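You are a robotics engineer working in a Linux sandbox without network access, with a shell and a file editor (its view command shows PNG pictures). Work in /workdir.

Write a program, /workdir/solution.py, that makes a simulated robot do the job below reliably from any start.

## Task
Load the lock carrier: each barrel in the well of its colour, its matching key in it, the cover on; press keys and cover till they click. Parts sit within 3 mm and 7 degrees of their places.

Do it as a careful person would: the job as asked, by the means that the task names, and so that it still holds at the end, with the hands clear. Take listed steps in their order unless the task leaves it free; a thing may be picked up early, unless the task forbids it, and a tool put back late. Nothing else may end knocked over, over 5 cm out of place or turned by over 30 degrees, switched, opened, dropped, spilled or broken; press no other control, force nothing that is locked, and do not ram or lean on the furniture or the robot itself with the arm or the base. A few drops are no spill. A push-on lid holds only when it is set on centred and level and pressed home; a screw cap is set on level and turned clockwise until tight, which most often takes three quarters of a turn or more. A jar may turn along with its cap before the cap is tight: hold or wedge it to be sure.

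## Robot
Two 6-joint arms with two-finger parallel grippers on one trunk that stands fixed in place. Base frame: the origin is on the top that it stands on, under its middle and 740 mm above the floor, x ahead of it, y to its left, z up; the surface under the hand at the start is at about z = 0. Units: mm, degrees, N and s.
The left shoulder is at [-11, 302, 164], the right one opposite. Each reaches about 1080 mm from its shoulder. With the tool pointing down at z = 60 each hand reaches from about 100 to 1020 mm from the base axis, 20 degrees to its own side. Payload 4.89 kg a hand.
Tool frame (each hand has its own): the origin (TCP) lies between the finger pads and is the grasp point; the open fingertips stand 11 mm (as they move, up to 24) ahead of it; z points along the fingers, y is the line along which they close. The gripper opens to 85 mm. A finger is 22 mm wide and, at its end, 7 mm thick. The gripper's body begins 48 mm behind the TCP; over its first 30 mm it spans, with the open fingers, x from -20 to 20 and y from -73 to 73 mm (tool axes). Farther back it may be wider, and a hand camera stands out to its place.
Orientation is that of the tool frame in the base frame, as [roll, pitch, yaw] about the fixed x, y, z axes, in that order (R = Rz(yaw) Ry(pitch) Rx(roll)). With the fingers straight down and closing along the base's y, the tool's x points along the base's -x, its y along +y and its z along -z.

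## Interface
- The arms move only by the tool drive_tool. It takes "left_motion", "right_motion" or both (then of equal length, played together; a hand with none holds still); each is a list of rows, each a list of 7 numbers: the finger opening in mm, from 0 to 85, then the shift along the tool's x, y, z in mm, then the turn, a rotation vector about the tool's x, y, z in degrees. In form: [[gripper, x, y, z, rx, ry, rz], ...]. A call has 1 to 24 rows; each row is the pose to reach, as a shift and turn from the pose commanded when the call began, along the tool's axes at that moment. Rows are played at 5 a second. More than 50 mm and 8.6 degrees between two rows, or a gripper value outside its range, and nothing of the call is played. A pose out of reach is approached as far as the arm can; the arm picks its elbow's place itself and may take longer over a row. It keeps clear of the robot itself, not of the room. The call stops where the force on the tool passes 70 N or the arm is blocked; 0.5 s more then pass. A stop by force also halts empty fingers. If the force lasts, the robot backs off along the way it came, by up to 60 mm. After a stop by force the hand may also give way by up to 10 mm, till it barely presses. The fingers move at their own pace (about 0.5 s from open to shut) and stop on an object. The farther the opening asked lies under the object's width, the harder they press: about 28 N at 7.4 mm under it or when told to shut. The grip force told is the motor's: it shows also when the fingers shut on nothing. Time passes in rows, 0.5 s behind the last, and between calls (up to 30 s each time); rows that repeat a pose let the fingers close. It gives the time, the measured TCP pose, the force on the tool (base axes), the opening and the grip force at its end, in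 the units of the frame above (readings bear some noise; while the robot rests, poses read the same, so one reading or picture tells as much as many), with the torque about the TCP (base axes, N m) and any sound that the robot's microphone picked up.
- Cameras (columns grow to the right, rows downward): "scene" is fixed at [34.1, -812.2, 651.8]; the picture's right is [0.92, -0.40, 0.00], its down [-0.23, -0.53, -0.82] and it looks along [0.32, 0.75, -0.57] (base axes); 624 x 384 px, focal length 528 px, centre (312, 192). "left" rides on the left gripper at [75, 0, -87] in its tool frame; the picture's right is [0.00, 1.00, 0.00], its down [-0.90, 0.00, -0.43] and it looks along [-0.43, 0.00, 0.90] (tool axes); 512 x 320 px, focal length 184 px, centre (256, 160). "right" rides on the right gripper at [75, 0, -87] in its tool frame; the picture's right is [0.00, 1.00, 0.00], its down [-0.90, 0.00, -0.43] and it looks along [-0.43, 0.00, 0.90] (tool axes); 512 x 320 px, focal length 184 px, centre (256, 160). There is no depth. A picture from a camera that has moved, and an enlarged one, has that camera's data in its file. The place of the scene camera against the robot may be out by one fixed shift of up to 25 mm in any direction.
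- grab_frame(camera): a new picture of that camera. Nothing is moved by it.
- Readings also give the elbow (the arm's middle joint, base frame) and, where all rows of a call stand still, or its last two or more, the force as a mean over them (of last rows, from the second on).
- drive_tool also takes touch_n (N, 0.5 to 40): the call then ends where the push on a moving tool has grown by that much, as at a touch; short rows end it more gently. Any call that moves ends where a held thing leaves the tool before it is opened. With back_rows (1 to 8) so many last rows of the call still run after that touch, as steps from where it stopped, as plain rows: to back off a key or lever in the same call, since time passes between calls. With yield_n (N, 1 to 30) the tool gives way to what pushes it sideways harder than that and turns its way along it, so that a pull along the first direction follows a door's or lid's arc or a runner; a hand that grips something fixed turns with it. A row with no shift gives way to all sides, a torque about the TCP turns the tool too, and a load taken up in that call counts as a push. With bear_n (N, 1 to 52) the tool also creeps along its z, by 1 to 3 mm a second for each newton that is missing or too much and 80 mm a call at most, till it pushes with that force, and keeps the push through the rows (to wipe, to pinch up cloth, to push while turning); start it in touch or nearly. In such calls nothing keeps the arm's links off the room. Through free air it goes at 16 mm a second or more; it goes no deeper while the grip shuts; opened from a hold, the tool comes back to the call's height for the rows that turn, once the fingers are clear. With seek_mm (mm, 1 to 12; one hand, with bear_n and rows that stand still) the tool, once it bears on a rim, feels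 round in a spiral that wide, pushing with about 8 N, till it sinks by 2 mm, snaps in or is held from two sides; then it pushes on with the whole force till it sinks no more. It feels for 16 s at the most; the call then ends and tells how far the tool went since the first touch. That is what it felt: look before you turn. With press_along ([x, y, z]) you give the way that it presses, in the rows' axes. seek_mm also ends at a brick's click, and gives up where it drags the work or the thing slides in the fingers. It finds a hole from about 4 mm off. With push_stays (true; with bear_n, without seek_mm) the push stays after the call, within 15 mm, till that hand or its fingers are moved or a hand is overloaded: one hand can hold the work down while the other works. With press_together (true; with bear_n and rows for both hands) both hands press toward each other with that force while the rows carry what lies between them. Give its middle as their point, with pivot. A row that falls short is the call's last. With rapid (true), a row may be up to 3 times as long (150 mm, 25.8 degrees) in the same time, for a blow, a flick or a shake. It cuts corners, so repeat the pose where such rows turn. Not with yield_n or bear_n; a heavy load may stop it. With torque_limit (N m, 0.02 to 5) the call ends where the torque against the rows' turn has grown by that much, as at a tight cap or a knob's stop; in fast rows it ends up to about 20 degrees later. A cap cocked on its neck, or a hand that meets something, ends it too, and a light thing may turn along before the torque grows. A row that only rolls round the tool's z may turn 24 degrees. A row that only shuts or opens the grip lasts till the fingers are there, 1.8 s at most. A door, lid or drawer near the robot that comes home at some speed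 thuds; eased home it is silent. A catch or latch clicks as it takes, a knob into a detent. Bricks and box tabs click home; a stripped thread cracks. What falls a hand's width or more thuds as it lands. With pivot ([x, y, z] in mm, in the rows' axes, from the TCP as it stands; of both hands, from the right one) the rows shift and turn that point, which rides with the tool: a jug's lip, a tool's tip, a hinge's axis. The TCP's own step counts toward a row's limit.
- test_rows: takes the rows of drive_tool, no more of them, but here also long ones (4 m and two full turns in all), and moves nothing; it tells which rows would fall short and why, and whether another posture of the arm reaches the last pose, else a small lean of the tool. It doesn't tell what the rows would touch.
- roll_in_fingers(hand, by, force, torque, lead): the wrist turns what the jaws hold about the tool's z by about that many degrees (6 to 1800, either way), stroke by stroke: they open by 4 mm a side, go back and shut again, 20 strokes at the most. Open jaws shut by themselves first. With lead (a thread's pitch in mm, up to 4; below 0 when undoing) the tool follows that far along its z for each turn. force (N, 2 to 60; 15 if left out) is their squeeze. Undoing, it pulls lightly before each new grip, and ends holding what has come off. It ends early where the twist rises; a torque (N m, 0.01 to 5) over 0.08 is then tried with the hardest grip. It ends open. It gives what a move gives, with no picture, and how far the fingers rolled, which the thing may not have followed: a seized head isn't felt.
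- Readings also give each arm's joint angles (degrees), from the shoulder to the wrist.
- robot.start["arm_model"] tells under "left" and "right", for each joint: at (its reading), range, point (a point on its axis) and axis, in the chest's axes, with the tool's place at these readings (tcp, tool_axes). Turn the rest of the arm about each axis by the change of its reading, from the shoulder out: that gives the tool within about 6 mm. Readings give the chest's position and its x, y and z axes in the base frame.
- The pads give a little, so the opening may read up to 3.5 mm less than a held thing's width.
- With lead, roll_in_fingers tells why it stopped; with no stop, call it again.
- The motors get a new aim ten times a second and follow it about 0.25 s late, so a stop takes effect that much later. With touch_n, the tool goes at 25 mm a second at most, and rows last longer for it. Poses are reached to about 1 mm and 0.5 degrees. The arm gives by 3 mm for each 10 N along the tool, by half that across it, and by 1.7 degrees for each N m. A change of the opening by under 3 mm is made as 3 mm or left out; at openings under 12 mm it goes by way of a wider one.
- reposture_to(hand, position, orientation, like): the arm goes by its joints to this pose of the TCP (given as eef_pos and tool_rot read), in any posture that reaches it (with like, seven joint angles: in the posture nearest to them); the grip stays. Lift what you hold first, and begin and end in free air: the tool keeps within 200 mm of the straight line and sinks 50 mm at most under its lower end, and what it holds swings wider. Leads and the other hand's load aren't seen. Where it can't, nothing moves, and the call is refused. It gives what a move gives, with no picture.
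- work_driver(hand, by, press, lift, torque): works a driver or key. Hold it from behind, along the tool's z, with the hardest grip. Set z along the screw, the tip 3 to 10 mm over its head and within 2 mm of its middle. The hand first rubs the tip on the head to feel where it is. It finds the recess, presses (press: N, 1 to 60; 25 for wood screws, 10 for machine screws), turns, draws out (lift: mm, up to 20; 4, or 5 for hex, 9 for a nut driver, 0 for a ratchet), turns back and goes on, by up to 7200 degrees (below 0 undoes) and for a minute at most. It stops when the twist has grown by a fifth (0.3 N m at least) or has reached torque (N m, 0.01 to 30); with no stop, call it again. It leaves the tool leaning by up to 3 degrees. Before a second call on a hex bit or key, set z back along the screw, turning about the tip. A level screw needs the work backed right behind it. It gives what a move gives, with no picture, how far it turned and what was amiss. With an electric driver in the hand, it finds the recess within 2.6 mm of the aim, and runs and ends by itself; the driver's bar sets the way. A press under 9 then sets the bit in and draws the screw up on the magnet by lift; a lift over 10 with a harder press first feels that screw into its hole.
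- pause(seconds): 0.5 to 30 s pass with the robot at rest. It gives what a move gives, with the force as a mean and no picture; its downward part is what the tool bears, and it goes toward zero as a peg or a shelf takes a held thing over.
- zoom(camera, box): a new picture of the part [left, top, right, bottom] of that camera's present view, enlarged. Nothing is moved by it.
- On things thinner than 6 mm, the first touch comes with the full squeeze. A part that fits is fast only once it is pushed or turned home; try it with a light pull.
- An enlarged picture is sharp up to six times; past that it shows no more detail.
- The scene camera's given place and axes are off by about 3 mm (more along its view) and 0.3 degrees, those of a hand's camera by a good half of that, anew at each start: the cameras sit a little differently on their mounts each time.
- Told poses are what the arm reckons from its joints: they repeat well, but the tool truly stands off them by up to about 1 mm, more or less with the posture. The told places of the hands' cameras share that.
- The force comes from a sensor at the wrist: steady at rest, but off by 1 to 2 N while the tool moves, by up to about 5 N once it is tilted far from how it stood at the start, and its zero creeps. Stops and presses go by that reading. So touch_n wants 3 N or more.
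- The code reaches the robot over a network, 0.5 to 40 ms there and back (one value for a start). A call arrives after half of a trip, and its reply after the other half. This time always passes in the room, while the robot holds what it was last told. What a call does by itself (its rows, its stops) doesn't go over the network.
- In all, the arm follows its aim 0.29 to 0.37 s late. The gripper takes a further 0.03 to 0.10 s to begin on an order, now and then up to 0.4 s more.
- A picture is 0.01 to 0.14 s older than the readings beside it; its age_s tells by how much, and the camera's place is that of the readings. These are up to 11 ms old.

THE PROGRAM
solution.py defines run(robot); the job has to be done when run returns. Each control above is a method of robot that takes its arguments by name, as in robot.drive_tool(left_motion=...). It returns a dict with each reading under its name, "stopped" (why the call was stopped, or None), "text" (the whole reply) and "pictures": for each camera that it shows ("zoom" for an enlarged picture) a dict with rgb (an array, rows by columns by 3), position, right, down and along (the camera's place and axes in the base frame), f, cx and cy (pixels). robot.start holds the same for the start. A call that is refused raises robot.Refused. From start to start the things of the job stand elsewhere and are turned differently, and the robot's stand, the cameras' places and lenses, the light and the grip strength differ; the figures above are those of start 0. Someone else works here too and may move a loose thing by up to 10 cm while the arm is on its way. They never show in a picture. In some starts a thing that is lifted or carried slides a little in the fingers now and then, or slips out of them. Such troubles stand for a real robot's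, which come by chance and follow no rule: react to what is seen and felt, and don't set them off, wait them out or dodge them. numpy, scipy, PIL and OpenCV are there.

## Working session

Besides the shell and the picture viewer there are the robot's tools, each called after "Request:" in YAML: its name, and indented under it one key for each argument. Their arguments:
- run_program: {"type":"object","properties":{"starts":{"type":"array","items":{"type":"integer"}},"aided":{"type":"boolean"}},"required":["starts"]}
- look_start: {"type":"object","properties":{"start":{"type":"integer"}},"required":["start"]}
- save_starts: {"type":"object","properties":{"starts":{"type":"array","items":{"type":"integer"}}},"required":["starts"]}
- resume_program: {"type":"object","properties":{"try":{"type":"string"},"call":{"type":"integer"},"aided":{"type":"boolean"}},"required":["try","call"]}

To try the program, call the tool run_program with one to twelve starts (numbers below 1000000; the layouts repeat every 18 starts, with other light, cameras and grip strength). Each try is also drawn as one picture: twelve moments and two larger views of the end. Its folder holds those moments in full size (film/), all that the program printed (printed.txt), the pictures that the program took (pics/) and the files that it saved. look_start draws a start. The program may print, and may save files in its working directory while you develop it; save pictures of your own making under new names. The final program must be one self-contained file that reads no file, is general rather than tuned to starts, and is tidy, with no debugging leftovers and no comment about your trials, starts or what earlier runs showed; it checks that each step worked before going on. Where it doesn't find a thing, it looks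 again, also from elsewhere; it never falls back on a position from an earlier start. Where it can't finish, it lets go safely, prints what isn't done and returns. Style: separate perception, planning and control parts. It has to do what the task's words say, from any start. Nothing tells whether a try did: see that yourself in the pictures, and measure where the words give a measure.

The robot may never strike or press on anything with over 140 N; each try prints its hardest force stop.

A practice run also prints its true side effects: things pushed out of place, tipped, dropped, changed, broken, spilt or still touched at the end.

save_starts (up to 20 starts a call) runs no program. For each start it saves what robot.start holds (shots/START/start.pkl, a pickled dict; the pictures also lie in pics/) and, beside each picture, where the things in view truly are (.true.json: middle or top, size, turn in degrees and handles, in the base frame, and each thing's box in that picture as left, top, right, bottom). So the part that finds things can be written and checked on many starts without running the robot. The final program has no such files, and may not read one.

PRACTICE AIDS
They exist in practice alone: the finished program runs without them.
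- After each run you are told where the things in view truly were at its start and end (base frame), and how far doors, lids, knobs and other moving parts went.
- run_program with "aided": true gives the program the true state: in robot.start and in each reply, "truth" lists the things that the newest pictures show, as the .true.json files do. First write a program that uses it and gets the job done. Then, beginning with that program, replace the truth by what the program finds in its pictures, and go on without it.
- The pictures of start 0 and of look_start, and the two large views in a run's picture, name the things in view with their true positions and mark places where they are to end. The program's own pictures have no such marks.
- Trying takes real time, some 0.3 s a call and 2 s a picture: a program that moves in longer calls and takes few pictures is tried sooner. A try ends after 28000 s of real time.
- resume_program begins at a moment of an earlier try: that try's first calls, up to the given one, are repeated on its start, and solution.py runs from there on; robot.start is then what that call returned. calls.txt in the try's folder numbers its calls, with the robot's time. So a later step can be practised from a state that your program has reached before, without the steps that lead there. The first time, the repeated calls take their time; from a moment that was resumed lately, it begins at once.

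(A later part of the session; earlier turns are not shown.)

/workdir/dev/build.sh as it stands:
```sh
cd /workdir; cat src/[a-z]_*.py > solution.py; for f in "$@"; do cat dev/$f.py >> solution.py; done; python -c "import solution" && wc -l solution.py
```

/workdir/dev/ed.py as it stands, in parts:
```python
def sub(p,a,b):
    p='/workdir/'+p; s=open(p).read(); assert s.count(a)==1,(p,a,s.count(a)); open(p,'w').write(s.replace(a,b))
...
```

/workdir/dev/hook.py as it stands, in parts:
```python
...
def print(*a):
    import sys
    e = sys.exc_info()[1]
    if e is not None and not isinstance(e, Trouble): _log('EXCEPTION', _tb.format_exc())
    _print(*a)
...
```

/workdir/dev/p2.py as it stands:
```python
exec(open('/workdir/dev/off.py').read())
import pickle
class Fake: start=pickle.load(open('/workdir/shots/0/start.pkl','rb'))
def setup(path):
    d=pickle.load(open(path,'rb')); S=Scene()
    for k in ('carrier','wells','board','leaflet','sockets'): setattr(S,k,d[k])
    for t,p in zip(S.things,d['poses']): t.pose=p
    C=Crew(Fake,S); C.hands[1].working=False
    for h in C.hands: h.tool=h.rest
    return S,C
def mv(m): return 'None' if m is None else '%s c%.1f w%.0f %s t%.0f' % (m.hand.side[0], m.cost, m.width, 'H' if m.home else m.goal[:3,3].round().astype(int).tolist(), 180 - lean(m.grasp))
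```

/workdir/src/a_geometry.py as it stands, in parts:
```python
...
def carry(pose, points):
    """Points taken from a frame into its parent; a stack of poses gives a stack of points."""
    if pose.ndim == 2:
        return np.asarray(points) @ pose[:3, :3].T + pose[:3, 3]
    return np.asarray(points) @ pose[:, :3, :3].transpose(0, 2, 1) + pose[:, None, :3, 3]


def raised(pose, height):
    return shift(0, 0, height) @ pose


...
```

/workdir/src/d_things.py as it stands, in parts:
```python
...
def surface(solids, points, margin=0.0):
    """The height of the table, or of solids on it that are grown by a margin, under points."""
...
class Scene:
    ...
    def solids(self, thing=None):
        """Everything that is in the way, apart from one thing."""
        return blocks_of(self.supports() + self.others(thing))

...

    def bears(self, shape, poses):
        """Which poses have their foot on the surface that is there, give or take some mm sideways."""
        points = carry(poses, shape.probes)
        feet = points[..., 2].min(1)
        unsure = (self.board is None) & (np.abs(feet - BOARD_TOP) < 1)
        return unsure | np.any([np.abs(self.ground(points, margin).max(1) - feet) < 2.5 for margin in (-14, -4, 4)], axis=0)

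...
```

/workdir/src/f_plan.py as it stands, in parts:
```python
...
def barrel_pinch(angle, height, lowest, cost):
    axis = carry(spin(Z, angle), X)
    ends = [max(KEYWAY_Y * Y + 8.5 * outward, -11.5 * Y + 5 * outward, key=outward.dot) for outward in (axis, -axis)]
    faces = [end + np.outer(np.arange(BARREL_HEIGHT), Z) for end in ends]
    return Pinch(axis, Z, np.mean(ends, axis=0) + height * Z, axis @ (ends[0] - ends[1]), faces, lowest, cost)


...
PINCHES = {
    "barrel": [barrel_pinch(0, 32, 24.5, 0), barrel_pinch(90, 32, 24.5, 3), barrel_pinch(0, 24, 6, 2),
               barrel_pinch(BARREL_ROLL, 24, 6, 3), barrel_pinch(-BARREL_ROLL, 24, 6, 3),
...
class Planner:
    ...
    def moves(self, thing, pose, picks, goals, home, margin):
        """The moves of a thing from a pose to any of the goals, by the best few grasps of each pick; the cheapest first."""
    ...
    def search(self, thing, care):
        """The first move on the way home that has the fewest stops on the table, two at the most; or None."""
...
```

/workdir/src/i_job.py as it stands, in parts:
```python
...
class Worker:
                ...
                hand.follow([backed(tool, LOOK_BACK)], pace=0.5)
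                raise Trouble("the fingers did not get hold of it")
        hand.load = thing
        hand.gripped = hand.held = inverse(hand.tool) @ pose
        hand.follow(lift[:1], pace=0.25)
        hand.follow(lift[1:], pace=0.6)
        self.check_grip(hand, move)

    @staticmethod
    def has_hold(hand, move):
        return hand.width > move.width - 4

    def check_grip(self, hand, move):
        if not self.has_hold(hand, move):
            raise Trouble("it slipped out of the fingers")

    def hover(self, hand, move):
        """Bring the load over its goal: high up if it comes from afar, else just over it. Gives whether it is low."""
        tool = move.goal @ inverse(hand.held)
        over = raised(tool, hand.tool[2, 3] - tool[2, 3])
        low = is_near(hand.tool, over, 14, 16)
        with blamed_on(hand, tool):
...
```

```bash
cd /workdir && cat dev/p6.py; sed -n '/\[187 t337\]/,/\[234 t487\]/p' runs/032_start239/log.txt | cut -c1-200 | grep -vE "onward|error" | head -50
```

```text
exec(open('/workdir/dev/p2.py').read())
for f in sys.argv[1:]:
    S,C=setup(f); P=C.planner; out=[]
    for t in S.things:
        if t.pose is None: out.append('?'); 
        else:
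            S.place(t,Fit(1,t.pose)); seq=[]
            for _ in range(3):
                t0=time.time(); m=P.plan(t); seq.append(mv(m)+(' (%.0fs)'%(time.time()-t0) if time.time()-t0>3 else ''))
                if m is None or m.home: break
                t.pose=m.goal
            out.append(' > '.join(seq))
        t.pose=S.seats(t)[0]; t.seated=True
    print(f,' | '.join(out),flush=True)
[187 t337]   place yellow barrel 0.86 [258.2, 31.0, 36.5] yaw -164 lean 0 seat [-0.1, 0.2, -0.0, -0.1, -0.1, 0.0]
[187 t337] plan purple barrel left cost 6.3 w 33 home False tilt-in-thing 90 goal [258.0, -80.0, 7.0] tool lean 0 cpu 16.4
[191 t356]   place purple barrel 0.70 [122.0, 158.4, 7.0] yaw -100 lean 90 seat -
[191 t356] plan purple barrel left cost 4.8 w 33 home False tilt-in-thing 90 goal [258.0, -80.0, 7.0] tool lean 0 cpu 16.8
[195 t378]   feel False off [-0.2, -0.9, 0.3] rot [0.0, 0.2, -0.0] f [0.2, -0.5, 0.3] w 46.8 clicks 0
[196 t380]   grip 0 w 32.4 moved [-0.2, -0.5, 0.2] f [0.1, -0.9, 0.7]
[201 t386]   held purple barrel 0.85 SLID [-0.0, 0.5, 1.8, -0.0, -0.5, 0.1]
[203 t391]   feel False off [0.6, -0.3, -0.4] rot [-0.2, -0.0, -0.2] f [-0.1, -0.6, -0.1] w 32.4 clicks 0
[204 t391]   held purple barrel 0.87  [-0.1, 0.1, 0.0, -0.0, 0.1, -0.3]
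[206 t395]   feel True off [0.5, -0.0, 3.9] rot [-0.2, -0.0, -0.1] f [-0.1, -0.7, 1.1] w 32.4 clicks 0
[207 t397]   grip 40 w 40.3 moved [0.0, 0.0, 0.0] f [-0.2, -0.3, 0.9]
[209 t400] plan purple barrel left cost 3.4 w 33 home False tilt-in-thing 90 goal [258.0, -80.0, 7.0] tool lean 0 cpu 18.9
[213 t420]   place purple barrel 0.85 [240.2, -90.4, 4.9] yaw -60 lean 90 seat -
[214 t420]   place purple barrel 0.85 [240.2, -90.4, 4.9] yaw -60 lean 90 seat -
[214 t420] plan purple barrel left cost 3.4 w 33 home False tilt-in-thing 90 goal [258.0, -80.0, 7.0] tool lean 0 cpu 18.9
[218 t448]   feel False off [-0.4, -0.2, 0.0] rot [0.1, -0.3, -0.2] f [-0.5, -0.5, 0.9] w 40.3 clicks 0
[219 t450]   grip 0 w 32.9 moved [-0.2, -0.1, 0.0] f [-0.6, -0.4, 1.2]
[223 t459]   feel False off [-0.1, -0.0, -0.1] rot [-0.1, -0.1, 0.0] f [-0.3, -0.4, -0.3] w 32.9 clicks 0
[224 t459]   held purple barrel 0.85  [0.3, -0.3, 0.3, 0.0, -0.1, -0.3]
[226 t463]   feel True off [-0.1, 0.2, 3.7] rot [0.4, 0.1, -0.3] f [0.2, -0.7, 1.0] w 32.9 clicks 0
[227 t464]   grip 40 w 40.3 moved [0.0, 0.0, -0.1] f [-0.4, -0.6, 0.7]
[229 t467] plan purple barrel left cost 3.4 w 33 home False tilt-in-thing 90 goal [258.0, -80.0, 7.0] tool lean 0 cpu 19.0
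[233 t487]   place purple barrel 0.85 [239.4, -90.1, 4.8] yaw -60 lean 90 seat -
```

```bash
cd /workdir && cat > dev/s1.py <<'EOF'
import glob,re,collections
N=collections.Counter(); D=collections.Counter(); SL=collections.Counter(); per=[]
for f in sorted(glob.glob('runs/*/log.txt')):
    if int(f.split('/')[1][:3])<20: continue
    cur=None; ev=[]; moves=[]
    for l in open(f):
        m=re.search(r'plan (\w+ )?(barrel|key|cover) (left|right) cost \S+ w (\d+) home (\w+)',l)
        if m: cur=(m[2],int(m[4]))
        if re.search(r'grip 0 w',l) and cur: moves.append([cur,0,0])
        if 'TROUBLE' in l and ('left the tool' in l or 'slipped' in l) and moves: moves[-1][1]=1
        if 'SLID' in l and moves: moves[-1][2]=1
    if any(m[1] for m in moves):
        for c,d,s in moves: N[c]+=1; D[c]+=d; SL[c]+=s
        per.append((f.split('/')[1],''.join('D' if m[1] else 's' if m[2] else '.' for m in moves)))
for c in sorted(N): print(c,N[c],'drops',D[c],'slid',SL[c])
for p in per: print(*p)
EOF
python dev/s1.py
```

```text
('barrel', 17) 14 drops 0 slid 2
('barrel', 33) 82 drops 15 slid 10
('barrel', 41) 3 drops 0 slid 0
('cover', 14) 6 drops 0 slid 1
('cover', 70) 9 drops 0 slid 1
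('key', 22) 55 drops 1 slid 10
024_start129 .sD..s..D
024_start142 ..ss.D...D...s.....
024_start143 ...D..s........s
027_start166 .s.s...D.s..s....
028_start183 .......D..ss...
028_start196 ......D............
032_start206 ..D..s.....s.....
032_start219 .D.D.D..sD....s....s
032_start231 .sD..sD....s.s.s....
032_start242 ....D.....s......
```

```bash
cd /workdir && for f in runs/0[23]*/log.txt; do awk -v f=$f '/ plan /{for(i=1;i<=NF;i++) if($i=="w") w=$(i+1)} /grip 0 w/{done=0} /SLID/{if(!done){print substr(f,6,12), "w"w, $0; done=1}}' $f; done | grep -E "024_start1(29|42|43)|027_start166|028_start1(83|96)|032" | cut -c1-140; sed -n '/plan yellow barrel/,/visited/p' runs/032_start231/log.txt | cut -c1-170 | grep -v error | head -60
```

```text
024_start129 w33 [87 t157]   held blue barrel 0.62 SLID [-0.6, 0.1, 5.5, -0.0, -0.5, -0.3]
024_start129 w33 [177 t320]   held green barrel 0.82 SLID [-0.6, -0.1, 1.9, 0.2, -0.4, -0.2]
024_start142 w33 [111 t195]   held blue barrel 0.73 SLID [0.2, 0.2, 4.4, -0.0, -2.1, -0.0]
024_start142 w33 [137 t230]   held green barrel 0.75 SLID [-0.5, -0.2, 2.3, -0.1, -0.2, 0.4]
024_start142 w22 [375 t625]   held green key 0.83 SLID [-0.1, 0.6, 1.9, -0.3, -0.2, 0.2]
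024_start143 w33 [220 t384]   held purple barrel 0.79 SLID [-0.7, 0.2, -0.1, -0.0, 0.8, -0.0]
024_start143 w70 [456 t716]   held cover 0.86 SLID [2.0, 0.1, 3.4, 0.0, -4.4, 0.4]
027_start166 w33 [109 t185]   held blue barrel 0.80 SLID [-0.1, -0.4, 2.2, 0.1, 0.6, -0.2]
027_start166 w33 [162 t283]   held yellow barrel 0.74 SLID [0.0, -0.5, 1.3, 0.2, 0.8, -0.0]
027_start166 w22 [300 t486]   held red key 0.67 SLID [-0.2, -0.7, 5.2, 0.3, 0.3, -0.2]
027_start166 w22 [400 t613]   held yellow key 0.75 SLID [-0.5, -0.8, 2.0, 0.3, 3.1, 0.1]
028_start183 w22 [311 t441]   held yellow key 0.72 SLID [0.1, 0.0, 2.4, -0.0, 0.7, -0.1]
028_start183 w22 [338 t472]   held purple key 0.85 SLID [0.4, -0.1, 2.7, 0.0, 0.2, 0.0]
032_start191 w14 [445 t691]   held cover 0.64 SLID [-0.2, 0.0, 8.4, -0.2, -2.9, 0.3]
032_start206 w33 [244 t448]   held yellow barrel 0.59 SLID [0.2, -0.6, 1.5, 0.2, 0.8, -1.2]
032_start206 w22 [404 t704]   held blue key 0.87 SLID [0.3, 0.5, 2.7, -0.4, -0.0, -0.4]
032_start219 w17 [260 t461]   held yellow barrel 0.73 SLID [-0.3, 0.3, 0.6, 0.0, 2.6, 2.9]
032_start219 w22 [413 t657]   held green key 0.79 SLID [0.3, 0.1, 3.7, 0.2, 0.1, 0.2]
032_start219 w14 [549 t837]   held cover 0.53 SLID [0.3, 0.0, 5.4, 0.0, -1.4, -0.3]
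032_start231 w17 [107 t209]   held red barrel 0.66 SLID [0.2, -0.6, 0.1, -0.1, -1.4, 2.7]
032_start231 w33 [203 t392]   held yellow barrel 0.54 SLID [-0.7, -0.3, -2.0, 0.1, 2.5, 0.0]
032_start231 w33 [352 t668]   held white barrel 0.67 SLID [-0.7, -0.6, -0.8, 0.2, -0.8, -0.1]
032_start231 w22 [404 t731]   held blue key 0.78 SLID [0.2, -0.9, 0.8, 0.6, -0.9, -0.1]
032_start231 w22 [462 t800]   held yellow key 0.71 SLID [-0.2, -0.6, -1.1, 0.3, -0.3, -0.0]
032_start239 w33 [201 t386]   held purple barrel 0.85 SLID [-0.0, 0.5, 1.8, -0.0, -0.5, 0.1]
032_start239 w33 [324 t785]   held purple barrel 0.80 SLID [0.6, 0.2, -0.4, 0.0, -0.6, -0.5]
032_start239 w17 [443 t1135]   held white barrel 0.65 SLID [0.3, -0.3, 1.4, 0.2, -0.7, 0.6]
032_start242 w22 [342 t627]   held red key 0.79 SLID [-0.2, -0.1, 3.3, -0.0, 0.5, -0.6]
[188 t337] plan yellow barrel right cost 7.5 w 33 home False tilt-in-thing 90 goal [360.0, -10.0, 7.0] tool lean 0 cpu 17.5
[193 t360]   place yellow barrel 0.58 [348.1, 106.5, 7.0] yaw 7 lean 90 seat -
[193 t360] plan yellow barrel right cost 5.1 w 33 home False tilt-in-thing 90 goal [360.0, -10.0, 7.0] tool lean 0 cpu 17.1
[197 t385]   feel False off [0.1, -0.3, -0.0] rot [-0.0, -0.1, 0.2] f [0.8, -0.2, 0.2] w 46.7 clicks 0
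[198 t387]   grip 0 w 32.9 moved [0.1, -0.3, -0.1] f [0.8, 0.0, 0.7]
[203 t392]   held yellow barrel 0.54 SLID [-0.7, -0.3, -2.0, 0.1, 2.5, 0.0]
[203 t392]   onward None
[203 t392] TROUBLE it cannot be set down as it lies in the fingers
[205 t401]   feel True off [0.3, 0.8, 24.0] rot [0.0, -0.1, 0.0] f [0.7, -0.1, 1.0] w 32.4 clicks 0
[206 t403]   grip 40 w 40.5 moved [-0.1, 0.0, 0.0] f [0.2, -0.3, 0.6]
[208 t406] plan yellow barrel left cost 20.5 w 33 home True tilt-in-thing 30 goal [206.0, -21.0, 16.0] tool lean 30 cpu 0.6
[214 t417]   place yellow barrel 0.65 [359.9, -29.5, 7.0] yaw -1 lean 90 seat -
[215 t417]   place yellow barrel 0.70 [359.9, -29.4, 7.0] yaw -1 lean 90 seat -
[215 t417] plan yellow barrel left cost 12.4 w 33 home False tilt-in-thing 45 goal [390.0, 0.0, 0.0] tool lean 45 cpu 4.7
[219 t429]   place yellow barrel 0.68 [360.2, -29.3, 7.0] yaw -1 lean 90 seat -
[219 t429] plan yellow barrel left cost 10.2 w 33 home False tilt-in-thing 45 goal [390.0, 0.0, 0.0] tool lean 45 cpu 4.3
[223 t438]   feel False off [0.4, -0.6, -0.6] rot [0.2, 0.1, -0.1] f [0.5, -1.0, 2.4] w 47.1 clicks 0
[224 t440]   grip 0 w 32.9 moved [-0.1, -0.4, -0.5] f [0.1, -1.2, 2.5]
[229 t448]   held yellow barrel 0.62  [0.1, -0.6, 0.3, 0.1, -0.0, -0.6]
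[229 t448]   onward left cost 2.4 w 33 home False tilt-in-thing 45 goal [390.0, 0.0, 0.0] tool lean 45
[231 t454]   STOPPED stopped in row 18 (left hand): the held thing left the tool; the commanded pose is now the measured one
[231 t454]   feel True off [-0.2, -0.5, 4.9] rot [0.1, 0.0, -0.2] f [0.3, 0.4, 0.7] w 0.0 clicks 0
[232 t455] TROUBLE it slipped out of the fingers
[238 t461]   weak cover 0.29 [277.0, 62.0, 35.0]
[239 t461]   place yellow barrel 0.70 [419.8, 41.8, 7.1] yaw 137 lean 90 seat -
[240 t461] visited (np.float64(393.5), np.float64(17.1), 0) board [317.3, 238.0, 4.5] yaw 90 lean 0 leaflet [481.0, -112.0] missing []
[240 t461] plan yellow barrel left cost 7.8 w 41 home False tilt-in-thing 90 goal [380.0, -18.0, 7.0] tool lean 5 cpu 15.0
[244 t485]   place yellow barrel 0.68 [419.0, 42.2, 7.0] yaw 137 lean 90 seat -
[244 t485] plan yellow barrel left cost 6.1 w 41 home False tilt-in-thing 90 goal [380.0, -18.0, 7.0] tool lean 5 cpu 15.7
[248 t506]   feel False off [0.2, 0.2, 0.1] rot [0.1, -0.2, -0.2] f [0.5, 0.0, 0.1] w 55.2 clicks 0
[249 t508]   grip 0 w 41.2 moved [0.1, -0.1, 0.2] f [0.3, 0.1, 0.6]
[254 t513]   held yellow barrel 0.76  [-0.1, -0.5, 0.1, -0.0, -0.0, -0.3]
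[254 t513]   onward left cost 0.1 w 41 home False tilt-in-thing 90 goal [380.0, -18.0, 7.0] tool lean 5
[256 t519]   feel False off [0.3, 0.4, 0.2] rot [0.0, 0.1, -0.2] f [0.2, 0.3, -0.7] w 41.2 clicks 0
[257 t519]   held yellow barrel 0.70  [-0.1, -0.4, 0.2, -0.0, 0.1, -0.5]
[257 t519]   onward left cost 0.1 w 41 home False tilt-in-thing 90 goal [380.0, -18.0, 7.0] tool lean 5
[259 t522]   feel True off [0.2, -0.1, 5.6] rot [-0.2, -0.3, 0.1] f [0.6, -0.1, 0.7] w 40.7 clicks 0
[260 t524]   grip 48 w 48.3 moved [0.0, 0.0, 0.0] f [0.0, 0.5, 0.2]
[262 t528] plan yellow barrel left cost 13.9 w 33 home False tilt-in-thing 45 goal [360.0, -30.0, 0.0] tool lean 45 cpu 4.3
[266 t536]   place yellow barrel 0.67 [390.6, -0.6, 6.6] yaw 150 lean 90 seat -
[267 t536]   place yellow barrel 0.65 [390.5, -0.5, 6.6] yaw 151 lean 90 seat -
[267 t536] plan yellow barrel left cost 12.0 w 33 home False tilt-in-thing 45 goal [360.0, -30.0, 0.0] tool lean 45 cpu 4.1
[271 t549]   feel False off [-0.1, 0.3, -0.3] rot [0.2, 0.1, -0.2] f [-0.1, 1.0, 0.6] w 48.3 clicks 0
[272 t551]   grip 0 w 32.9 moved [-0.2, 0.2, -0.1] f [0.2, 0.7, 0.5]
[277 t559]   held yellow barrel 0.66  [-0.2, -0.2, -0.2, 0.1, -0.1, -0.2]
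[277 t559]   onward left cost 2.3 w 33 home False tilt-in-thing 45 goal [360.0, -30.0, 0.0] tool lean 45
[279 t565]   feel False off [0.1, 0.4, -0.2] rot [-0.0, -0.2, -0.2] f [0.4, -0.8, 1.2] w 32.9 clicks 0
[280 t565]   held yellow barrel 0.66  [-0.3, -0.3, -0.3, 0.1, -0.2, -0.1]
[280 t565]   onward left cost 2.2 w 33 home False tilt-in-thing 45 goal [360.0, -30.0, 0.0] tool lean 45
[282 t569]   feel True off [-0.1, 0.1, 5.9] rot [0.1, 0.1, 0.2] f [0.5, -1.1, 3.0] w 32.9 clicks 0
[283 t570]   grip 40 w 40.7 moved [0.0, 0.0, -0.1] f [0.6, -1.0, 1.8]
[285 t574] plan yellow barrel left cost 5.2 w 33 home True tilt-in-thing 0 goal [206.0, -21.0, 16.0] tool lean 0 cpu 1.9
[289 t578]   place yellow barrel 0.74 [359.3, -31.1, 20.5] yaw -120 lean 0 seat -
[290 t578]   place yellow barrel 0.77 [359.3, -31.1, 20.5] yaw -120 lean 0 seat -
[290 t578] plan yellow barrel left cost 3.4 w 33 home True tilt-in-thing 0 goal [206.0, -21.0, 16.0] tool lean 0 cpu 1.8
[294 t590]   feel False off [0.3, -0.1, 0.1] rot [-0.0, 0.1, -0.2] f [0.2, 0.2, 0.2] w 47.6 clicks 0
[295 t591]   grip 0 w 32.9 moved [0.2, -0.0, 0.2] f [0.3, 0.3, 0.2]
[300 t596]   held yellow barrel 0.77  [-0.3, -0.9, -0.2, 0.2, -0.3, 0.1]
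[301 t596]   onward left cost 0.6 w 33 home True tilt-in-thing 0 goal [206.0, -21.0, 16.0] tool lean 0
[303 t601]   feel False off [0.2, -0.4, -0.1] rot [0.3, -0.1, 0.0] f [-0.2, 0.0, -1.0] w 32.9 clicks 0
```

```bash
cd /workdir && cat > /tmp/e.py <<'EOF'
exec(open('dev/ed.py').read())
sub('src/d_things.py','''    def bears(self, shape, poses):''','''    def rested(self, thing, pose):
        """A pose moved up or down till the thing just touches what is under it."""
        points = carry(pose, thing.shape.probes)
        return raised(pose, (surface(self.solids(thing), points, -1.0) - points[:, 2]).max())

    def bears(self, shape, poses):''')
sub('src/i_job.py','''    @staticmethod
    def let_go(hand, move):
        """Open the fingers and draw them back. What was to go home has yet to be seen there."""
        thing, hand.load = hand.load, None
        thing.pose = None if move.home else hand.tool @ hand.held
''','''    def let_go(self, hand, move):
        """Open the fingers and draw them back.

        What was to go home has yet to be seen there. A stop on the table is not to be made over and over.
        """
        thing, hand.load = hand.load, None
        if not move.home:
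            thing.pose = self.scene.rested(thing, hand.tool @ hand.held)
            hand.failures.append(hand.tool)
''')
sub('src/f_plan.py','barrel_pinch(90, 32, 24.5, 3)','barrel_pinch(90, 32, 24.5, 8)')
EOF
python /tmp/e.py && cat dev/p2.py | head -30; cat dev/scenes.txt | wc -l; export OMP_NUM_THREADS=1; (timeout 560 python dev/p6.py $(head -9 dev/scenes.txt) > /tmp/a.txt &  timeout 560 python dev/p6.py $(tail -9 dev/scenes.txt) > /tmp/b.txt; wait); cat /tmp/a.txt /tmp/b.txt | cut -c1-520
```

```text
exec(open('/workdir/dev/off.py').read())
import pickle
class Fake: start=pickle.load(open('/workdir/shots/0/start.pkl','rb'))
def setup(path):
    d=pickle.load(open(path,'rb')); S=Scene()
    for k in ('carrier','wells','board','leaflet','sockets'): setattr(S,k,d[k])
    for t,p in zip(S.things,d['poses']): t.pose=p
    C=Crew(Fake,S); C.hands[1].working=False
    for h in C.hands: h.tool=h.rest
    return S,C
def mv(m): return 'None' if m is None else '%s c%.1f w%.0f %s t%.0f' % (m.hand.side[0], m.cost, m.width, 'H' if m.home else m.goal[:3,3].round().astype(int).tolist(), 180 - lean(m.grasp))
18
/workdir/runs/026_start144/scene.pkl l c3.8 w17 H t0 | l c7.2 w17 H t0 | l c6.7 w17 H t0 | l c6.8 w17 H t0 | l c6.8 w17 H t0 | l c7.2 w17 H t0 | l c3.3 w22 H t0 | l c3.4 w22 H t0 | l c3.4 w22 H t0 | l c3.4 w22 H t0 | l c3.4 w22 H t0 | l c3.6 w22 H t0 | l c10.2 w70 [390, 330, 0] t45 (5s) > l c2.0 w14 H t0
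/workdir/runs/019_start109/scene.pkl l c2.6 w17 H t0 | l c7.4 w17 H t0 | l c7.2 w17 H t0 | l c7.0 w17 H t0 | l c7.2 w17 H t0 | l c6.6 w17 H t0 | l c3.7 w22 H t0 | l c3.9 w22 H t0 | l c4.3 w22 H t0 | l c3.7 w22 H t0 | l c3.6 w22 H t0 | l c3.7 w22 H t0 | l c10.6 w70 [390, 360, 0] t45 (4s) > l c2.1 w14 H t0
/workdir/runs/026_start146/scene.pkl l c4.8 w17 H t15 | l c11.7 w33 H t15 | l c6.4 w17 H t0 | l c3.2 w17 [341, 38, 17] t90 (17s) > l c11.3 w17 [330, 150, 9] t60 > l c7.6 w17 H t0 | l c7.5 w17 H t0 | l c7.3 w17 H t0 | l c3.6 w22 H t0 | l c3.8 w22 H t0 | l c6.6 w22 H t15 | l c3.7 w22 H t0 | l c3.6 w22 H t0 | l c3.9 w22 H t0 | l c1.9 w14 H t0
/workdir/runs/024_start129/scene.pkl l c2.8 w17 H t0 | l c7.5 w17 H t0 | l c6.5 w17 H t0 | l c7.5 w17 H t0 | l c7.5 w17 H t0 | l c6.5 w17 H t0 | l c3.6 w22 H t0 | l c3.7 w22 H t0 | l c3.6 w22 H t0 | l c3.5 w22 H t0 | l c3.3 w22 H t0 | l c3.6 w22 H t0 | l c10.9 w70 [330, 180, 9] t45 (4s) > l c1.8 w14 H t0
/workdir/runs/027_start166/scene.pkl l c3.4 w17 H t0 | l c7.1 w17 H t0 | r c9.3 w17 H t0 | l c13.9 w33 [330, 120, 9] t45 (3s) > l c7.4 w17 H t0 | l c7.6 w17 H t0 | l c7.3 w17 H t0 | l c3.5 w22 H t0 | l c3.7 w22 H t0 | l c3.6 w22 H t0 | l c3.6 w22 H t0 | l c3.6 w22 H t0 | l c3.8 w22 H t0 | l c10.1 w70 [390, 300, 0] t45 (4s) > l c2.2 w14 H t0
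/workdir/runs/017_start5/scene.pkl l c3.0 w17 H t0 | l c16.8 w33 [390, -30, 0] t45 (3s) > l c6.3 w17 H t0 | l c8.2 w17 H t0 | l c7.7 w17 H t0 | l c6.9 w33 [258, -80, 7] t90 (15s) > l c14.0 w33 [270, -90, 0] t45 (3s) > l c6.4 w17 H t0 | l c6.9 w17 H t0 | l c3.7 w22 H t0 | l c3.8 w22 H t0 | l c3.7 w22 H t0 | l c3.7 w22 H t0 | l c3.8 w22 H t0 | l c3.9 w22 H t0 | l c12.1 w70 H t15
/workdir/runs/019_start114/scene.pkl r c21.6 w33 [330, 120, 9] t60 > l c3.0 w17 H t0 | l c6.5 w17 H t0 | l c7.1 w17 H t0 | l c6.6 w17 H t0 | l c6.4 w17 H t0 | l c7.6 w17 H t0 | l c3.7 w22 H t0 | l c3.9 w22 H t0 | l c3.8 w22 H t0 | l c3.7 w22 H t0 | l c3.7 w22 H t0 | l c3.9 w22 H t0 | l c10.7 w70 [330, 180, 9] t45 (5s) > l c1.9 w14 H t0
/workdir/runs/024_start133/scene.pkl l c2.8 w17 H t0 | l c5.3 w33 [410, -42, 7] t90 (13s) > l c13.0 w33 [450, -30, 0] t45 (3s) > l c7.3 w17 H t0 | l c6.8 w17 H t0 | l c7.5 w17 H t0 | l c7.6 w17 H t0 | l c13.0 w33 [240, 0, 0] t45 (3s) > l c7.4 w17 H t0 | l c3.4 w22 H t0 | l c3.6 w22 H t0 | l c3.6 w22 H t0 | l c3.5 w22 H t0 | l c3.6 w22 H t0 | l c3.7 w22 H t0 | l c10.3 w70 [330, 180, 9] t45 (4s) > l c1.8 w14 H t0
/workdir/runs/024_start134/scene.pkl l c4.1 w17 H t0 | l c7.0 w17 H t0 | l c6.7 w17 H t0 | r c16.7 w33 [240, 100, 7] t90 (11s) > r c14.7 w33 [270, 90, 0] t45 (3s) > l c7.1 w17 H t0 | l c7.6 w17 H t0 | l c6.7 w17 H t0 | l c3.6 w22 H t0 | l c3.9 w22 H t0 | l c3.7 w22 H t0 | l c3.7 w22 H t0 | l c3.8 w22 H t0 | l c4.0 w22 H t0 | l c12.2 w70 H t15
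/workdir/runs/024_start135/scene.pkl l c18.9 w33 [420, 90, 9] t60 (3s) > l c2.8 w17 H t0 | l c8.5 w17 H t0 | l c7.6 w17 H t0 | l c13.5 w33 [300, 0, 0] t45 > l c6.4 w17 H t0 | l c7.4 w17 H t0 | l c7.7 w17 H t0 | l c3.5 w22 H t0 | l c3.6 w22 H t0 | l c3.5 w22 H t0 | l c3.5 w22 H t0 | l c3.5 w22 H t0 | l c3.7 w22 H t0 | l c10.4 w70 [330, 210, 9] t45 (4s) > l c1.9 w14 H t0
/workdir/runs/017_start10/scene.pkl l c2.7 w17 H t0 | l c7.3 w17 H t0 | l c6.6 w17 H t0 | l c6.9 w17 H t0 | l c8.5 w17 H t15 | l c11.6 w33 H t0 | l c3.7 w22 H t0 | l c4.0 w22 H t0 | l c6.7 w22 H t15 | l c3.7 w22 H t0 | l c3.7 w22 H t0 | l c3.8 w22 H t0 | l c1.9 w14 H t0
/workdir/runs/027_start173/scene.pkl l c3.6 w17 H t0 | l c7.1 w17 H t0 | l c7.0 w17 H t0 | l c6.8 w17 H t0 | l c7.0 w17 H t0 | l c6.7 w17 H t0 | l c3.5 w22 H t0 | l c3.7 w22 H t0 | l c3.4 w22 H t0 | l c3.5 w22 H t0 | l c3.5 w22 H t0 | l c3.6 w22 H t0 | r c11.2 w70 [240, 134, 37] t90 (17s) > r c12.5 w70 [240, 180, 9] t60 (4s) > l c1.9 w14 H t0
/workdir/runs/019_start102/scene.pkl l c3.6 w17 H t0 | l c9.1 w17 H t15 | l c7.6 w17 H t0 | l c8.1 w17 H t0 | l c7.6 w17 H t0 | l c7.7 w17 H t0 | l c3.6 w22 H t0 | l c3.8 w22 H t0 | l c3.6 w22 H t0 | l c3.5 w22 H t0 | l c3.5 w22 H t0 | l c3.7 w22 H t0 | l c12.4 w70 [300, 180, 9] t75 (4s) > l c2.1 w14 H t0
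/workdir/runs/019_start103/scene.pkl l c2.6 w17 H t0 | l c7.0 w17 H t0 | l c7.6 w17 H t0 | l c6.6 w17 H t0 | l c7.9 w17 H t0 | l c6.4 w17 H t0 | l c3.6 w22 H t0 | l c3.8 w22 H t0 | l c3.6 w22 H t0 | l c3.6 w22 H t0 | l c3.5 w22 H t0 | l c3.7 w22 H t0 | l c10.4 w70 [330, 180, 9] t45 (4s) > l c1.7 w14 H t0
/workdir/runs/024_start140/scene.pkl r c5.5 w17 H t0 | l c14.6 w33 [300, 90, 9] t30 > l c6.6 w17 H t0 | l c6.6 w17 H t0 | l c6.5 w17 H t0 | l c13.7 w33 [210, 90, 9] t60 > l c7.2 w17 H t0 | l c6.6 w17 H t0 | l c3.5 w22 H t0 | l c3.6 w22 H t0 | l c3.7 w22 H t0 | l c3.6 w22 H t0 | l c3.4 w22 H t0 | l c3.6 w22 H t0 | l c12.3 w70 [330, 180, 9] t75 (4s) > l c2.1 w14 H t0
/workdir/runs/019_start105/scene.pkl r c20.9 w33 [390, -30, 0] t60 > l c2.6 w17 H t0 | l c7.3 w17 H t0 | l c7.7 w17 H t0 | l c7.6 w33 [400, 18, 7] t105 (14s) > l c11.9 w33 [390, 0, 0] t30 (4s) > l c6.4 w17 H t0 | l c6.5 w17 H t0 | l c6.9 w17 H t0 | l c3.6 w22 H t0 | l c3.7 w22 H t0 | l c3.5 w22 H t0 | l c3.5 w22 H t0 | l c3.5 w22 H t0 | l c3.6 w22 H t0 | l c10.8 w70 [390, 390, 0] t45 (4s) > l c2.1 w14 H t0
/workdir/runs/024_start142/scene.pkl l c3.1 w17 H t0 | l c13.3 w33 [360, 0, 0] t45 > l c6.9 w17 H t0 | l c7.2 w17 H t0 | l c11.8 w33 H t0 | l c13.7 w33 [300, 90, 9] t30 > l c6.9 w17 H t0 | l c6.8 w17 H t0 | l c3.2 w22 H t0 | l c3.4 w22 H t0 | l c3.6 w22 H t0 | l c3.5 w22 H t0 | l c3.3 w22 H t0 | l c3.7 w22 H t0 | l c10.4 w70 [330, 180, 9] t45 (5s) > l c1.8 w14 H t0
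/workdir/runs/024_start143/scene.pkl l c2.8 w17 H t0 | l c6.9 w17 H t0 | l c7.2 w17 H t0 | l c13.9 w33 [270, 90, 9] t60 > l c6.6 w17 H t0 | l c13.5 w33 [240, 90, 9] t60 > l c6.7 w17 H t0 | l c7.5 w17 H t0 | l c3.6 w22 H t0 | l c3.8 w22 H t0 | l c3.7 w22 H t0 | l c3.7 w22 H t0 | l c3.7 w22 H t0 | l c3.9 w22 H t0 | l c12.1 w70 H t15
```

```bash
cd /workdir && sh dev/build.sh hook
```

```text
2364 solution.py
```

Request:
run_program:
  starts: [219,231,239,142,129,242]
  aided: true

```text
start 219: the program ran to its end; ended at 754 s after 500 calls; force stops 0; side effects: none; picture: runs/033_start219/film.png
truly, at the start (base frame, mm): lock carrier middle [233.0, -111.0, 17.0], turned -81.0 degrees; red lock barrel middle [406.0, -3.0, 21.0], turned 11.0 degrees; blue lock barrel middle [377.0, 134.0, 30.0], turned 109.0 degrees; green lock barrel middle [412.0, 66.0, 30.0], turned -56.0 degrees; purple lock barrel middle [309.0, 115.0, 30.0], turned 142.0 degrees; white lock barrel middle [333.0, 3.0, 21.0], turned -48.0 degrees; red door key middle [339.0, -305.0, 32.0], turned -79.0 degrees; blue door key middle [284.0, -316.0, 32.0], turned -79.0 degrees; green door key middle [237.0, -370.0, 32.0], turned -79.0 degrees; yellow door key middle [347.0, -349.0, 32.0], turned -79.0 degrees; purple door key middle [229.0, -327.0, 32.0], turned -79.0 degrees; white door key middle [292.0, -359.0, 32.0], turned -79.0 degrees; clear carrier cover middle [193.0, 215.0, 37.0], turned -14.0 degrees; lock carrier leaflet middle [591.0, -87.0, 133.0], turned -87.0 degrees; barrel board middle [296.0, 139.0, 5.0], turned -90.0 degrees; heavy stapler lever middle [811.0, 100.0, 370.0], turned to -0.0 degrees (shut 0.0, open 72.0)
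truly, at the end (base frame, mm): lock carrier middle [233.0, -111.0, 17.0], turned -81.0 degrees; red lock barrel middle [219.0, -22.0, 37.0], turned -79.0 degrees; blue lock barrel middle [225.0, -58.0, 37.0], turned -82.0 degrees; green lock barrel middle [230.0, -94.0, 37.0], turned -82.0 degrees; yellow lock barrel middle [236.0, -129.0, 37.0], turned -81.0 degrees; purple lock barrel middle [241.0, -165.0, 37.0], turned -81.0 degrees; white lock barrel middle [247.0, -200.0, 37.0], turned -81.0 degrees; red door key middle [227.0, -21.0, 59.0], turned -81.0 degrees; blue door key middle [233.0, -57.0, 59.0], turned -81.0 degrees; green door key middle [238.0, -92.0, 59.0], turned -81.0 degrees; yellow door key middle [244.0, -128.0, 59.0], turned -81.0 degrees; purple door key middle [249.0, -163.0, 59.0], turned -81.0 degrees; white door key middle [255.0, -199.0, 59.0], turned -81.0 degrees; clear carrier cover middle [233.0, -111.0, 63.0], turned 99.0 degrees
truly, parts that move: heavy stapler lever turns from 0 (shut) to 72 (open) degrees: -0 at the start, -0 to -0 on the way, -0 at the end
green barrel: the left arm stopped in row 4 (left hand): the held thing left the tool; the commanded pose is now the measured one
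green barrel: it slipped out of the fingers
The carrier is loaded.
calls 500 cpu 213

start 231: the program ran to its end; ended at 836 s after 525 calls; force stops 0; side effects: none; picture: runs/033_start231/film.png
truly, at the start (base frame, mm): lock carrier middle [219.0, -9.0, 17.0], turned -139.0 degrees; red lock barrel middle [171.0, 184.0, 7.0], turned -90.0 degrees; blue lock barrel middle [224.0, 238.0, 30.0], turned 2.0 degrees; green lock barrel middle [436.0, 235.0, 30.0], turned 49.0 degrees; yellow lock barrel middle [347.0, 107.0, 7.0], turned 7.0 degrees; purple lock barrel middle [402.0, 81.0, 21.0], turned -98.0 degrees; white lock barrel middle [329.0, 231.0, 30.0], turned -23.0 degrees; red door key middle [321.0, -234.0, 32.0], turned -92.0 degrees; blue door key middle [265.0, -232.0, 32.0], turned -92.0 degrees; green door key middle [208.0, -273.0, 32.0], turned -92.0 degrees; yellow door key middle [320.0, -278.0, 32.0], turned -92.0 degrees; purple door key middle [210.0, -229.0, 32.0], turned -92.0 degrees; white door key middle [264.0, -276.0, 32.0], turned -92.0 degrees; clear carrier cover middle [287.0, 332.0, 37.0], turned 0.0 degrees; staple strip middle [830.0, 200.0, 240.0], turned 90.0 degrees; heavy stapler lever middle [811.0, 200.0, 370.0], turned to -0.0 degrees (shut 0.0, open 72.0)
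truly, at the end (base frame, mm): lock carrier middle [219.0, -9.0, 17.0], turned -139.0 degrees; red lock barrel middle [288.0, 50.0, 37.0], turned -137.0 degrees; blue lock barrel middle [261.0, 26.0, 37.0], turned -138.0 degrees; green lock barrel middle [234.0, 3.0, 37.0], turned -139.0 degrees; yellow lock barrel middle [206.0, -21.0, 37.0], turned -139.0 degrees; purple lock barrel middle [179.0, -44.0, 37.0], turned -139.0 degrees; white lock barrel middle [151.0, -68.0, 37.0], turned -139.0 degrees; red door key middle [294.0, 44.0, 59.0], turned -140.0 degrees; blue door key middle [266.0, 20.0, 59.0], turned -139.0 degrees; green door key middle [239.0, -3.0, 59.0], turned -139.0 degrees; yellow door key middle [211.0, -27.0, 59.0], turned -140.0 degrees; purple door key middle [184.0, -51.0, 59.0], turned -140.0 degrees; white door key middle [156.0, -74.0, 59.0], turned -139.0 degrees; clear carrier cover middle [219.0, -9.0, 63.0], turned -139.0 degrees
truly, parts that move: heavy stapler lever turns from 0 (shut) to 72 (open) degrees: -0 at the start, -0 to -0 on the way, -0 at the end; seal press lever turns from 0 (shut) to 72 (open) degrees: -0 at the start, -0 to -0 on the way, -0 at the end
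yellow barrel: it cannot be set down as it lies in the fingers
yellow barrel: the left arm stopped in row 5 (left hand): the held thing left the tool; the commanded pose is now the measured one
The carrier is loaded.
calls 525 cpu 227

start 239: the program ran to its end; ended at 775 s after 477 calls; force stops 0; side effects: none; picture: runs/033_start239/film.png
truly, at the start (base frame, mm): lock carrier middle [276.0, 36.0, 17.0], turned -164.0 degrees; red lock barrel middle [322.0, 222.0, 30.0], turned 136.0 degrees; blue lock barrel middle [265.0, 114.0, 7.0], turned 11.0 degrees; green lock barrel middle [162.0, 229.0, 30.0], turned 99.0 degrees; yellow lock barrel middle [229.0, 225.0, 30.0], turned 58.0 degrees; purple lock barrel middle [122.0, 158.0, 7.0], turned -101.0 degrees; white lock barrel middle [380.0, 211.0, 30.0], turned 158.0 degrees; red door key middle [308.0, -235.0, 32.0], turned -88.0 degrees; blue door key middle [252.0, -237.0, 32.0], turned -88.0 degrees; green door key middle [198.0, -283.0, 32.0], turned -88.0 degrees; yellow door key middle [310.0, -279.0, 32.0], turned -88.0 degrees; purple door key middle [196.0, -239.0, 32.0], turned -88.0 degrees; white door key middle [254.0, -281.0, 32.0], turned -88.0 degrees; clear carrier cover middle [382.0, 311.0, 37.0], turned 169.0 degrees; heavy stapler lever middle [761.0, 200.0, 370.0], turned to -0.0 degrees (shut 0.0, open 72.0); staple strip middle [790.0, 99.0, 148.0], turned 90.0 degrees
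truly, at the end (base frame, mm): lock carrier middle [276.0, 36.0, 17.0], turned -164.0 degrees; red lock barrel middle [363.0, 60.0, 37.0], turned -165.0 degrees; blue lock barrel middle [328.0, 51.0, 37.0], turned -164.0 degrees; green lock barrel middle [293.0, 41.0, 37.0], turned -165.0 degrees; yellow lock barrel middle [259.0, 31.0, 37.0], turned -164.0 degrees; purple lock barrel middle [224.0, 22.0, 37.0], turned -164.0 degrees; white lock barrel middle [189.0, 11.0, 37.0], turned -165.0 degrees; red door key middle [365.0, 53.0, 59.0], turned 16.0 degrees; blue door key middle [330.0, 43.0, 59.0], turned 16.0 degrees; green door key middle [296.0, 34.0, 59.0], turned 15.0 degrees; yellow door key middle [261.0, 24.0, 59.0], turned 15.0 degrees; purple door key middle [226.0, 14.0, 59.0], turned 16.0 degrees; white door key middle [191.0, 4.0, 59.0], turned -164.0 degrees; clear carrier cover middle [276.0, 36.0, 63.0], turned 15.0 degrees
truly, parts that move: heavy stapler lever turns from 0 (shut) to 72 (open) degrees: -0 at the start, -0 to -0 on the way, -0 at the end; seal press lever turns from 0 (shut) to 72 (open) degrees: -0 at the start, -0 to -0 on the way, -0 at the end
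The carrier is loaded.
calls 477 cpu 222

start 142: the program ran to its end; ended at 879 s after 546 calls; force stops 0; side effects: none; picture: runs/033_start142/film.png
truly, at the start (base frame, mm): lock carrier middle [246.0, -102.0, 17.0], turned 136.0 degrees; red lock barrel middle [294.0, 110.0, 30.0], turned -100.0 degrees; blue lock barrel middle [386.0, 17.0, 7.0], turned -40.0 degrees; green lock barrel middle [394.0, 82.0, 30.0], turned -63.0 degrees; yellow lock barrel middle [272.0, 153.0, 30.0], turned 87.0 degrees; purple lock barrel middle [174.0, 142.0, 7.0], turned -90.0 degrees; white lock barrel middle [221.0, 75.0, 30.0], turned -147.0 degrees; red door key middle [333.0, -291.0, 32.0], turned -64.0 degrees; blue door key middle [282.0, -315.0, 32.0], turned -64.0 degrees; green door key middle [251.0, -379.0, 32.0], turned -64.0 degrees; yellow door key middle [352.0, -331.0, 32.0], turned -64.0 degrees; purple door key middle [232.0, -340.0, 32.0], turned -64.0 degrees; white door key middle [301.0, -355.0, 32.0], turned -64.0 degrees; clear carrier cover middle [304.0, 216.0, 37.0], turned 6.0 degrees; lock carrier leaflet middle [576.0, -196.0, 133.0], turned -90.0 degrees; key board middle [292.0, -335.0, 15.0], turned -64.0 degrees
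truly, at the end (base frame, mm): lock carrier middle [246.0, -102.0, 17.0], turned 136.0 degrees; red lock barrel middle [312.0, -164.0, 37.0], turned 138.0 degrees; blue lock barrel middle [286.0, -139.0, 37.0], turned 136.0 degrees; green lock barrel middle [259.0, -114.0, 37.0], turned 138.0 degrees; yellow lock barrel middle [234.0, -89.0, 37.0], turned 135.0 degrees; purple lock barrel middle [207.0, -64.0, 37.0], turned 138.0 degrees; white lock barrel middle [181.0, -40.0, 37.0], turned 135.0 degrees; blue door key middle [280.0, -145.0, 59.0], turned -44.0 degrees; green door key middle [254.0, -120.0, 59.0], turned -44.0 degrees; yellow door key middle [228.0, -95.0, 59.0], turned -43.0 degrees; purple door key middle [202.0, -70.0, 59.0], turned -43.0 degrees; white door key middle [176.0, -46.0, 59.0], turned -44.0 degrees; clear carrier cover middle [246.0, -102.0, 63.0], turned -43.0 degrees
red barrel: the left arm stopped in row 4 (left hand): the held thing left the tool; the commanded pose is now the measured one
purple barrel: the left arm finds no way
The carrier is loaded.
calls 546 cpu 281

start 129: the program ran to its end; ended at 679 s after 468 calls; force stops 0; side effects: none; picture: runs/033_start129/film.png
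truly, at the start (base frame, mm): lock carrier middle [233.0, -111.0, 17.0], turned -81.0 degrees; red lock barrel middle [406.0, -3.0, 21.0], turned 11.0 degrees; blue lock barrel middle [377.0, 134.0, 30.0], turned 109.0 degrees; green lock barrel middle [412.0, 66.0, 30.0], turned -56.0 degrees; yellow lock barrel middle [254.0, 136.0, 30.0], turned 16.0 degrees; purple lock barrel middle [309.0, 115.0, 30.0], turned 142.0 degrees; white lock barrel middle [333.0, 3.0, 21.0], turned -48.0 degrees; red door key middle [339.0, -305.0, 32.0], turned -79.0 degrees; blue door key middle [284.0, -316.0, 32.0], turned -79.0 degrees; green door key middle [237.0, -370.0, 32.0], turned -79.0 degrees; yellow door key middle [347.0, -349.0, 32.0], turned -79.0 degrees; purple door key middle [229.0, -327.0, 32.0], turned -79.0 degrees; white door key middle [292.0, -359.0, 32.0], turned -79.0 degrees; clear carrier cover middle [193.0, 215.0, 37.0], turned -14.0 degrees; lock carrier leaflet middle [591.0, -87.0, 133.0], turned -87.0 degrees; key board middle [288.0, -338.0, 15.0], turned -79.0 degrees
truly, at the end (base frame, mm): lock carrier middle [233.0, -111.0, 17.0], turned -81.0 degrees; red lock barrel middle [219.0, -23.0, 37.0], turned -80.0 degrees; blue lock barrel middle [225.0, -58.0, 37.0], turned -82.0 degrees; green lock barrel middle [231.0, -94.0, 37.0], turned -81.0 degrees; yellow lock barrel middle [236.0, -129.0, 37.0], turned -82.0 degrees; purple lock barrel middle [242.0, -164.0, 37.0], turned -81.0 degrees; white lock barrel middle [248.0, -200.0, 37.0], turned -81.0 degrees; red door key middle [227.0, -21.0, 59.0], turned -81.0 degrees; blue door key middle [233.0, -57.0, 59.0], turned -81.0 degrees; green door key middle [238.0, -93.0, 59.0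], turned -81.0 degrees; yellow door key middle [244.0, -128.0, 59.0], turned -80.0 degrees; purple door key middle [250.0, -163.0, 59.0], turned -81.0 degrees; white door key middle [256.0, -199.0, 59.0], turned -81.0 degrees; clear carrier cover middle [233.0, -111.0, 63.0], turned 99.0 degrees
truly, parts that move: heavy stapler lever turns from 0 (shut) to 72 (open) degrees: -0 at the start, -0 to -0 on the way, -0 at the end
green barrel: the left arm stopped in row 5 (left hand): the held thing left the tool; the commanded pose is now the measured one
The carrier is loaded.
calls 468 cpu 163

start 242: the program ran to its end; ended at 1037 s after 554 calls; force stops 0; side effects: none; picture: runs/033_start242/film.png
truly, at the start (base frame, mm): lock carrier middle [268.0, -16.0, 17.0], turned 26.0 degrees; red lock barrel middle [219.0, 273.0, 30.0], turned 116.0 degrees; blue lock barrel middle [280.0, 123.0, 21.0], turned 137.0 degrees; green lock barrel middle [264.0, 222.0, 30.0], turned 81.0 degrees; yellow lock barrel middle [119.0, 269.0, 7.0], turned -123.0 degrees; purple lock barrel middle [148.0, 133.0, 21.0], turned -142.0 degrees; white lock barrel middle [377.0, 172.0, 30.0], turned 94.0 degrees; red door key middle [332.0, -168.0, 32.0], turned -81.0 degrees; clear carrier cover middle [384.0, 321.0, 37.0], turned -178.0 degrees; comb binder closing lever middle [870.0, -341.0, 259.0], turned to -0.0 degrees (shut 0.0, open 60.0); heavy stapler lever middle [761.0, 200.0, 370.0], turned to -0.0 degrees (shut 0.0, open 72.0); binding comb middle [759.0, -100.0, 150.0], turned 90.0 degrees; binding comb middle [786.0, -100.0, 150.0], turned 90.0 degrees; comb binder lever middle [770.0, -530.0, 382.0], turned to -0.0 degrees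 (shut 0.0, open 72.0); comb binder middle [889.0, -530.0, 201.0], turned 90.0 degrees; comb tray middle [800.0, -100.0, 153.0], turned 90.0 degrees
truly, at the end (base frame, mm): lock carrier middle [268.0, -16.0, 17.0], turned 26.0 degrees; red lock barrel middle [187.0, -56.0, 37.0], turned 26.0 degrees; blue lock barrel middle [220.0, -40.0, 37.0], turned 26.0 degrees; green lock barrel middle [251.0, -24.0, 37.0], turned 26.0 degrees; yellow lock barrel middle [284.0, -8.0, 37.0], turned 26.0 degrees; purple lock barrel middle [316.0, 8.0, 37.0], turned 26.0 degrees; white lock barrel middle [377.0, 172.0, 30.0], turned 94.0 degrees; clear carrier cover middle [384.0, 321.0, 37.0], turned -178.0 degrees
truly, parts that move: comb binder closing lever turns from 0 (shut) to 60 (open) degrees: -0 at the start, -0 to -0 on the way, -0 at the end; heavy stapler lever turns from 0 (shut) to 72 (open) degrees: -0 at the start, -0 to -0 on the way, -0 at the end; comb binder lever turns from 0 (shut) to 72 (open) degrees: -0 at the start, -0 to -0 on the way, -0 at the end; seal press lever turns from 0 (shut) to 72 (open) degrees: -0 at the start, -0 to -0 on the way, -0 at the end
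yellow barrel: the right arm finds no way
yellow barrel: the fingers did not get hold of it
white barrel: it is no longer where it was
white barrel: it is no longer where it was
white barrel: it is no longer where it was
white barrel: it is no longer where it was
white barrel: it is no longer where it was
white barrel: it is no longer where it was
white barrel: it is no longer where it was
white barrel: it is no longer where it was
white barrel: it is no longer where it was
white barrel: it is no longer where it was
white barrel: it is no longer where it was
white barrel: it is no longer where it was
white barrel: it is no longer where it was
white barrel: it is no longer where it was
white barrel: it is no longer where it was
white barrel: it is no longer where it was
white barrel: it is no longer where it was
white barrel: it is no longer where it was
white barrel: it is no longer where it was
white barrel: it is no longer where it was
white barrel: it is no longer where it was
white barrel: it is no longer where it was
white barrel: it is no longer where it was
Giving up: a barrel could not be put in its place
Not done: white barrel, red key, blue key, green key, yellow key, purple key, white key, cover
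calls 554 cpu 634
```

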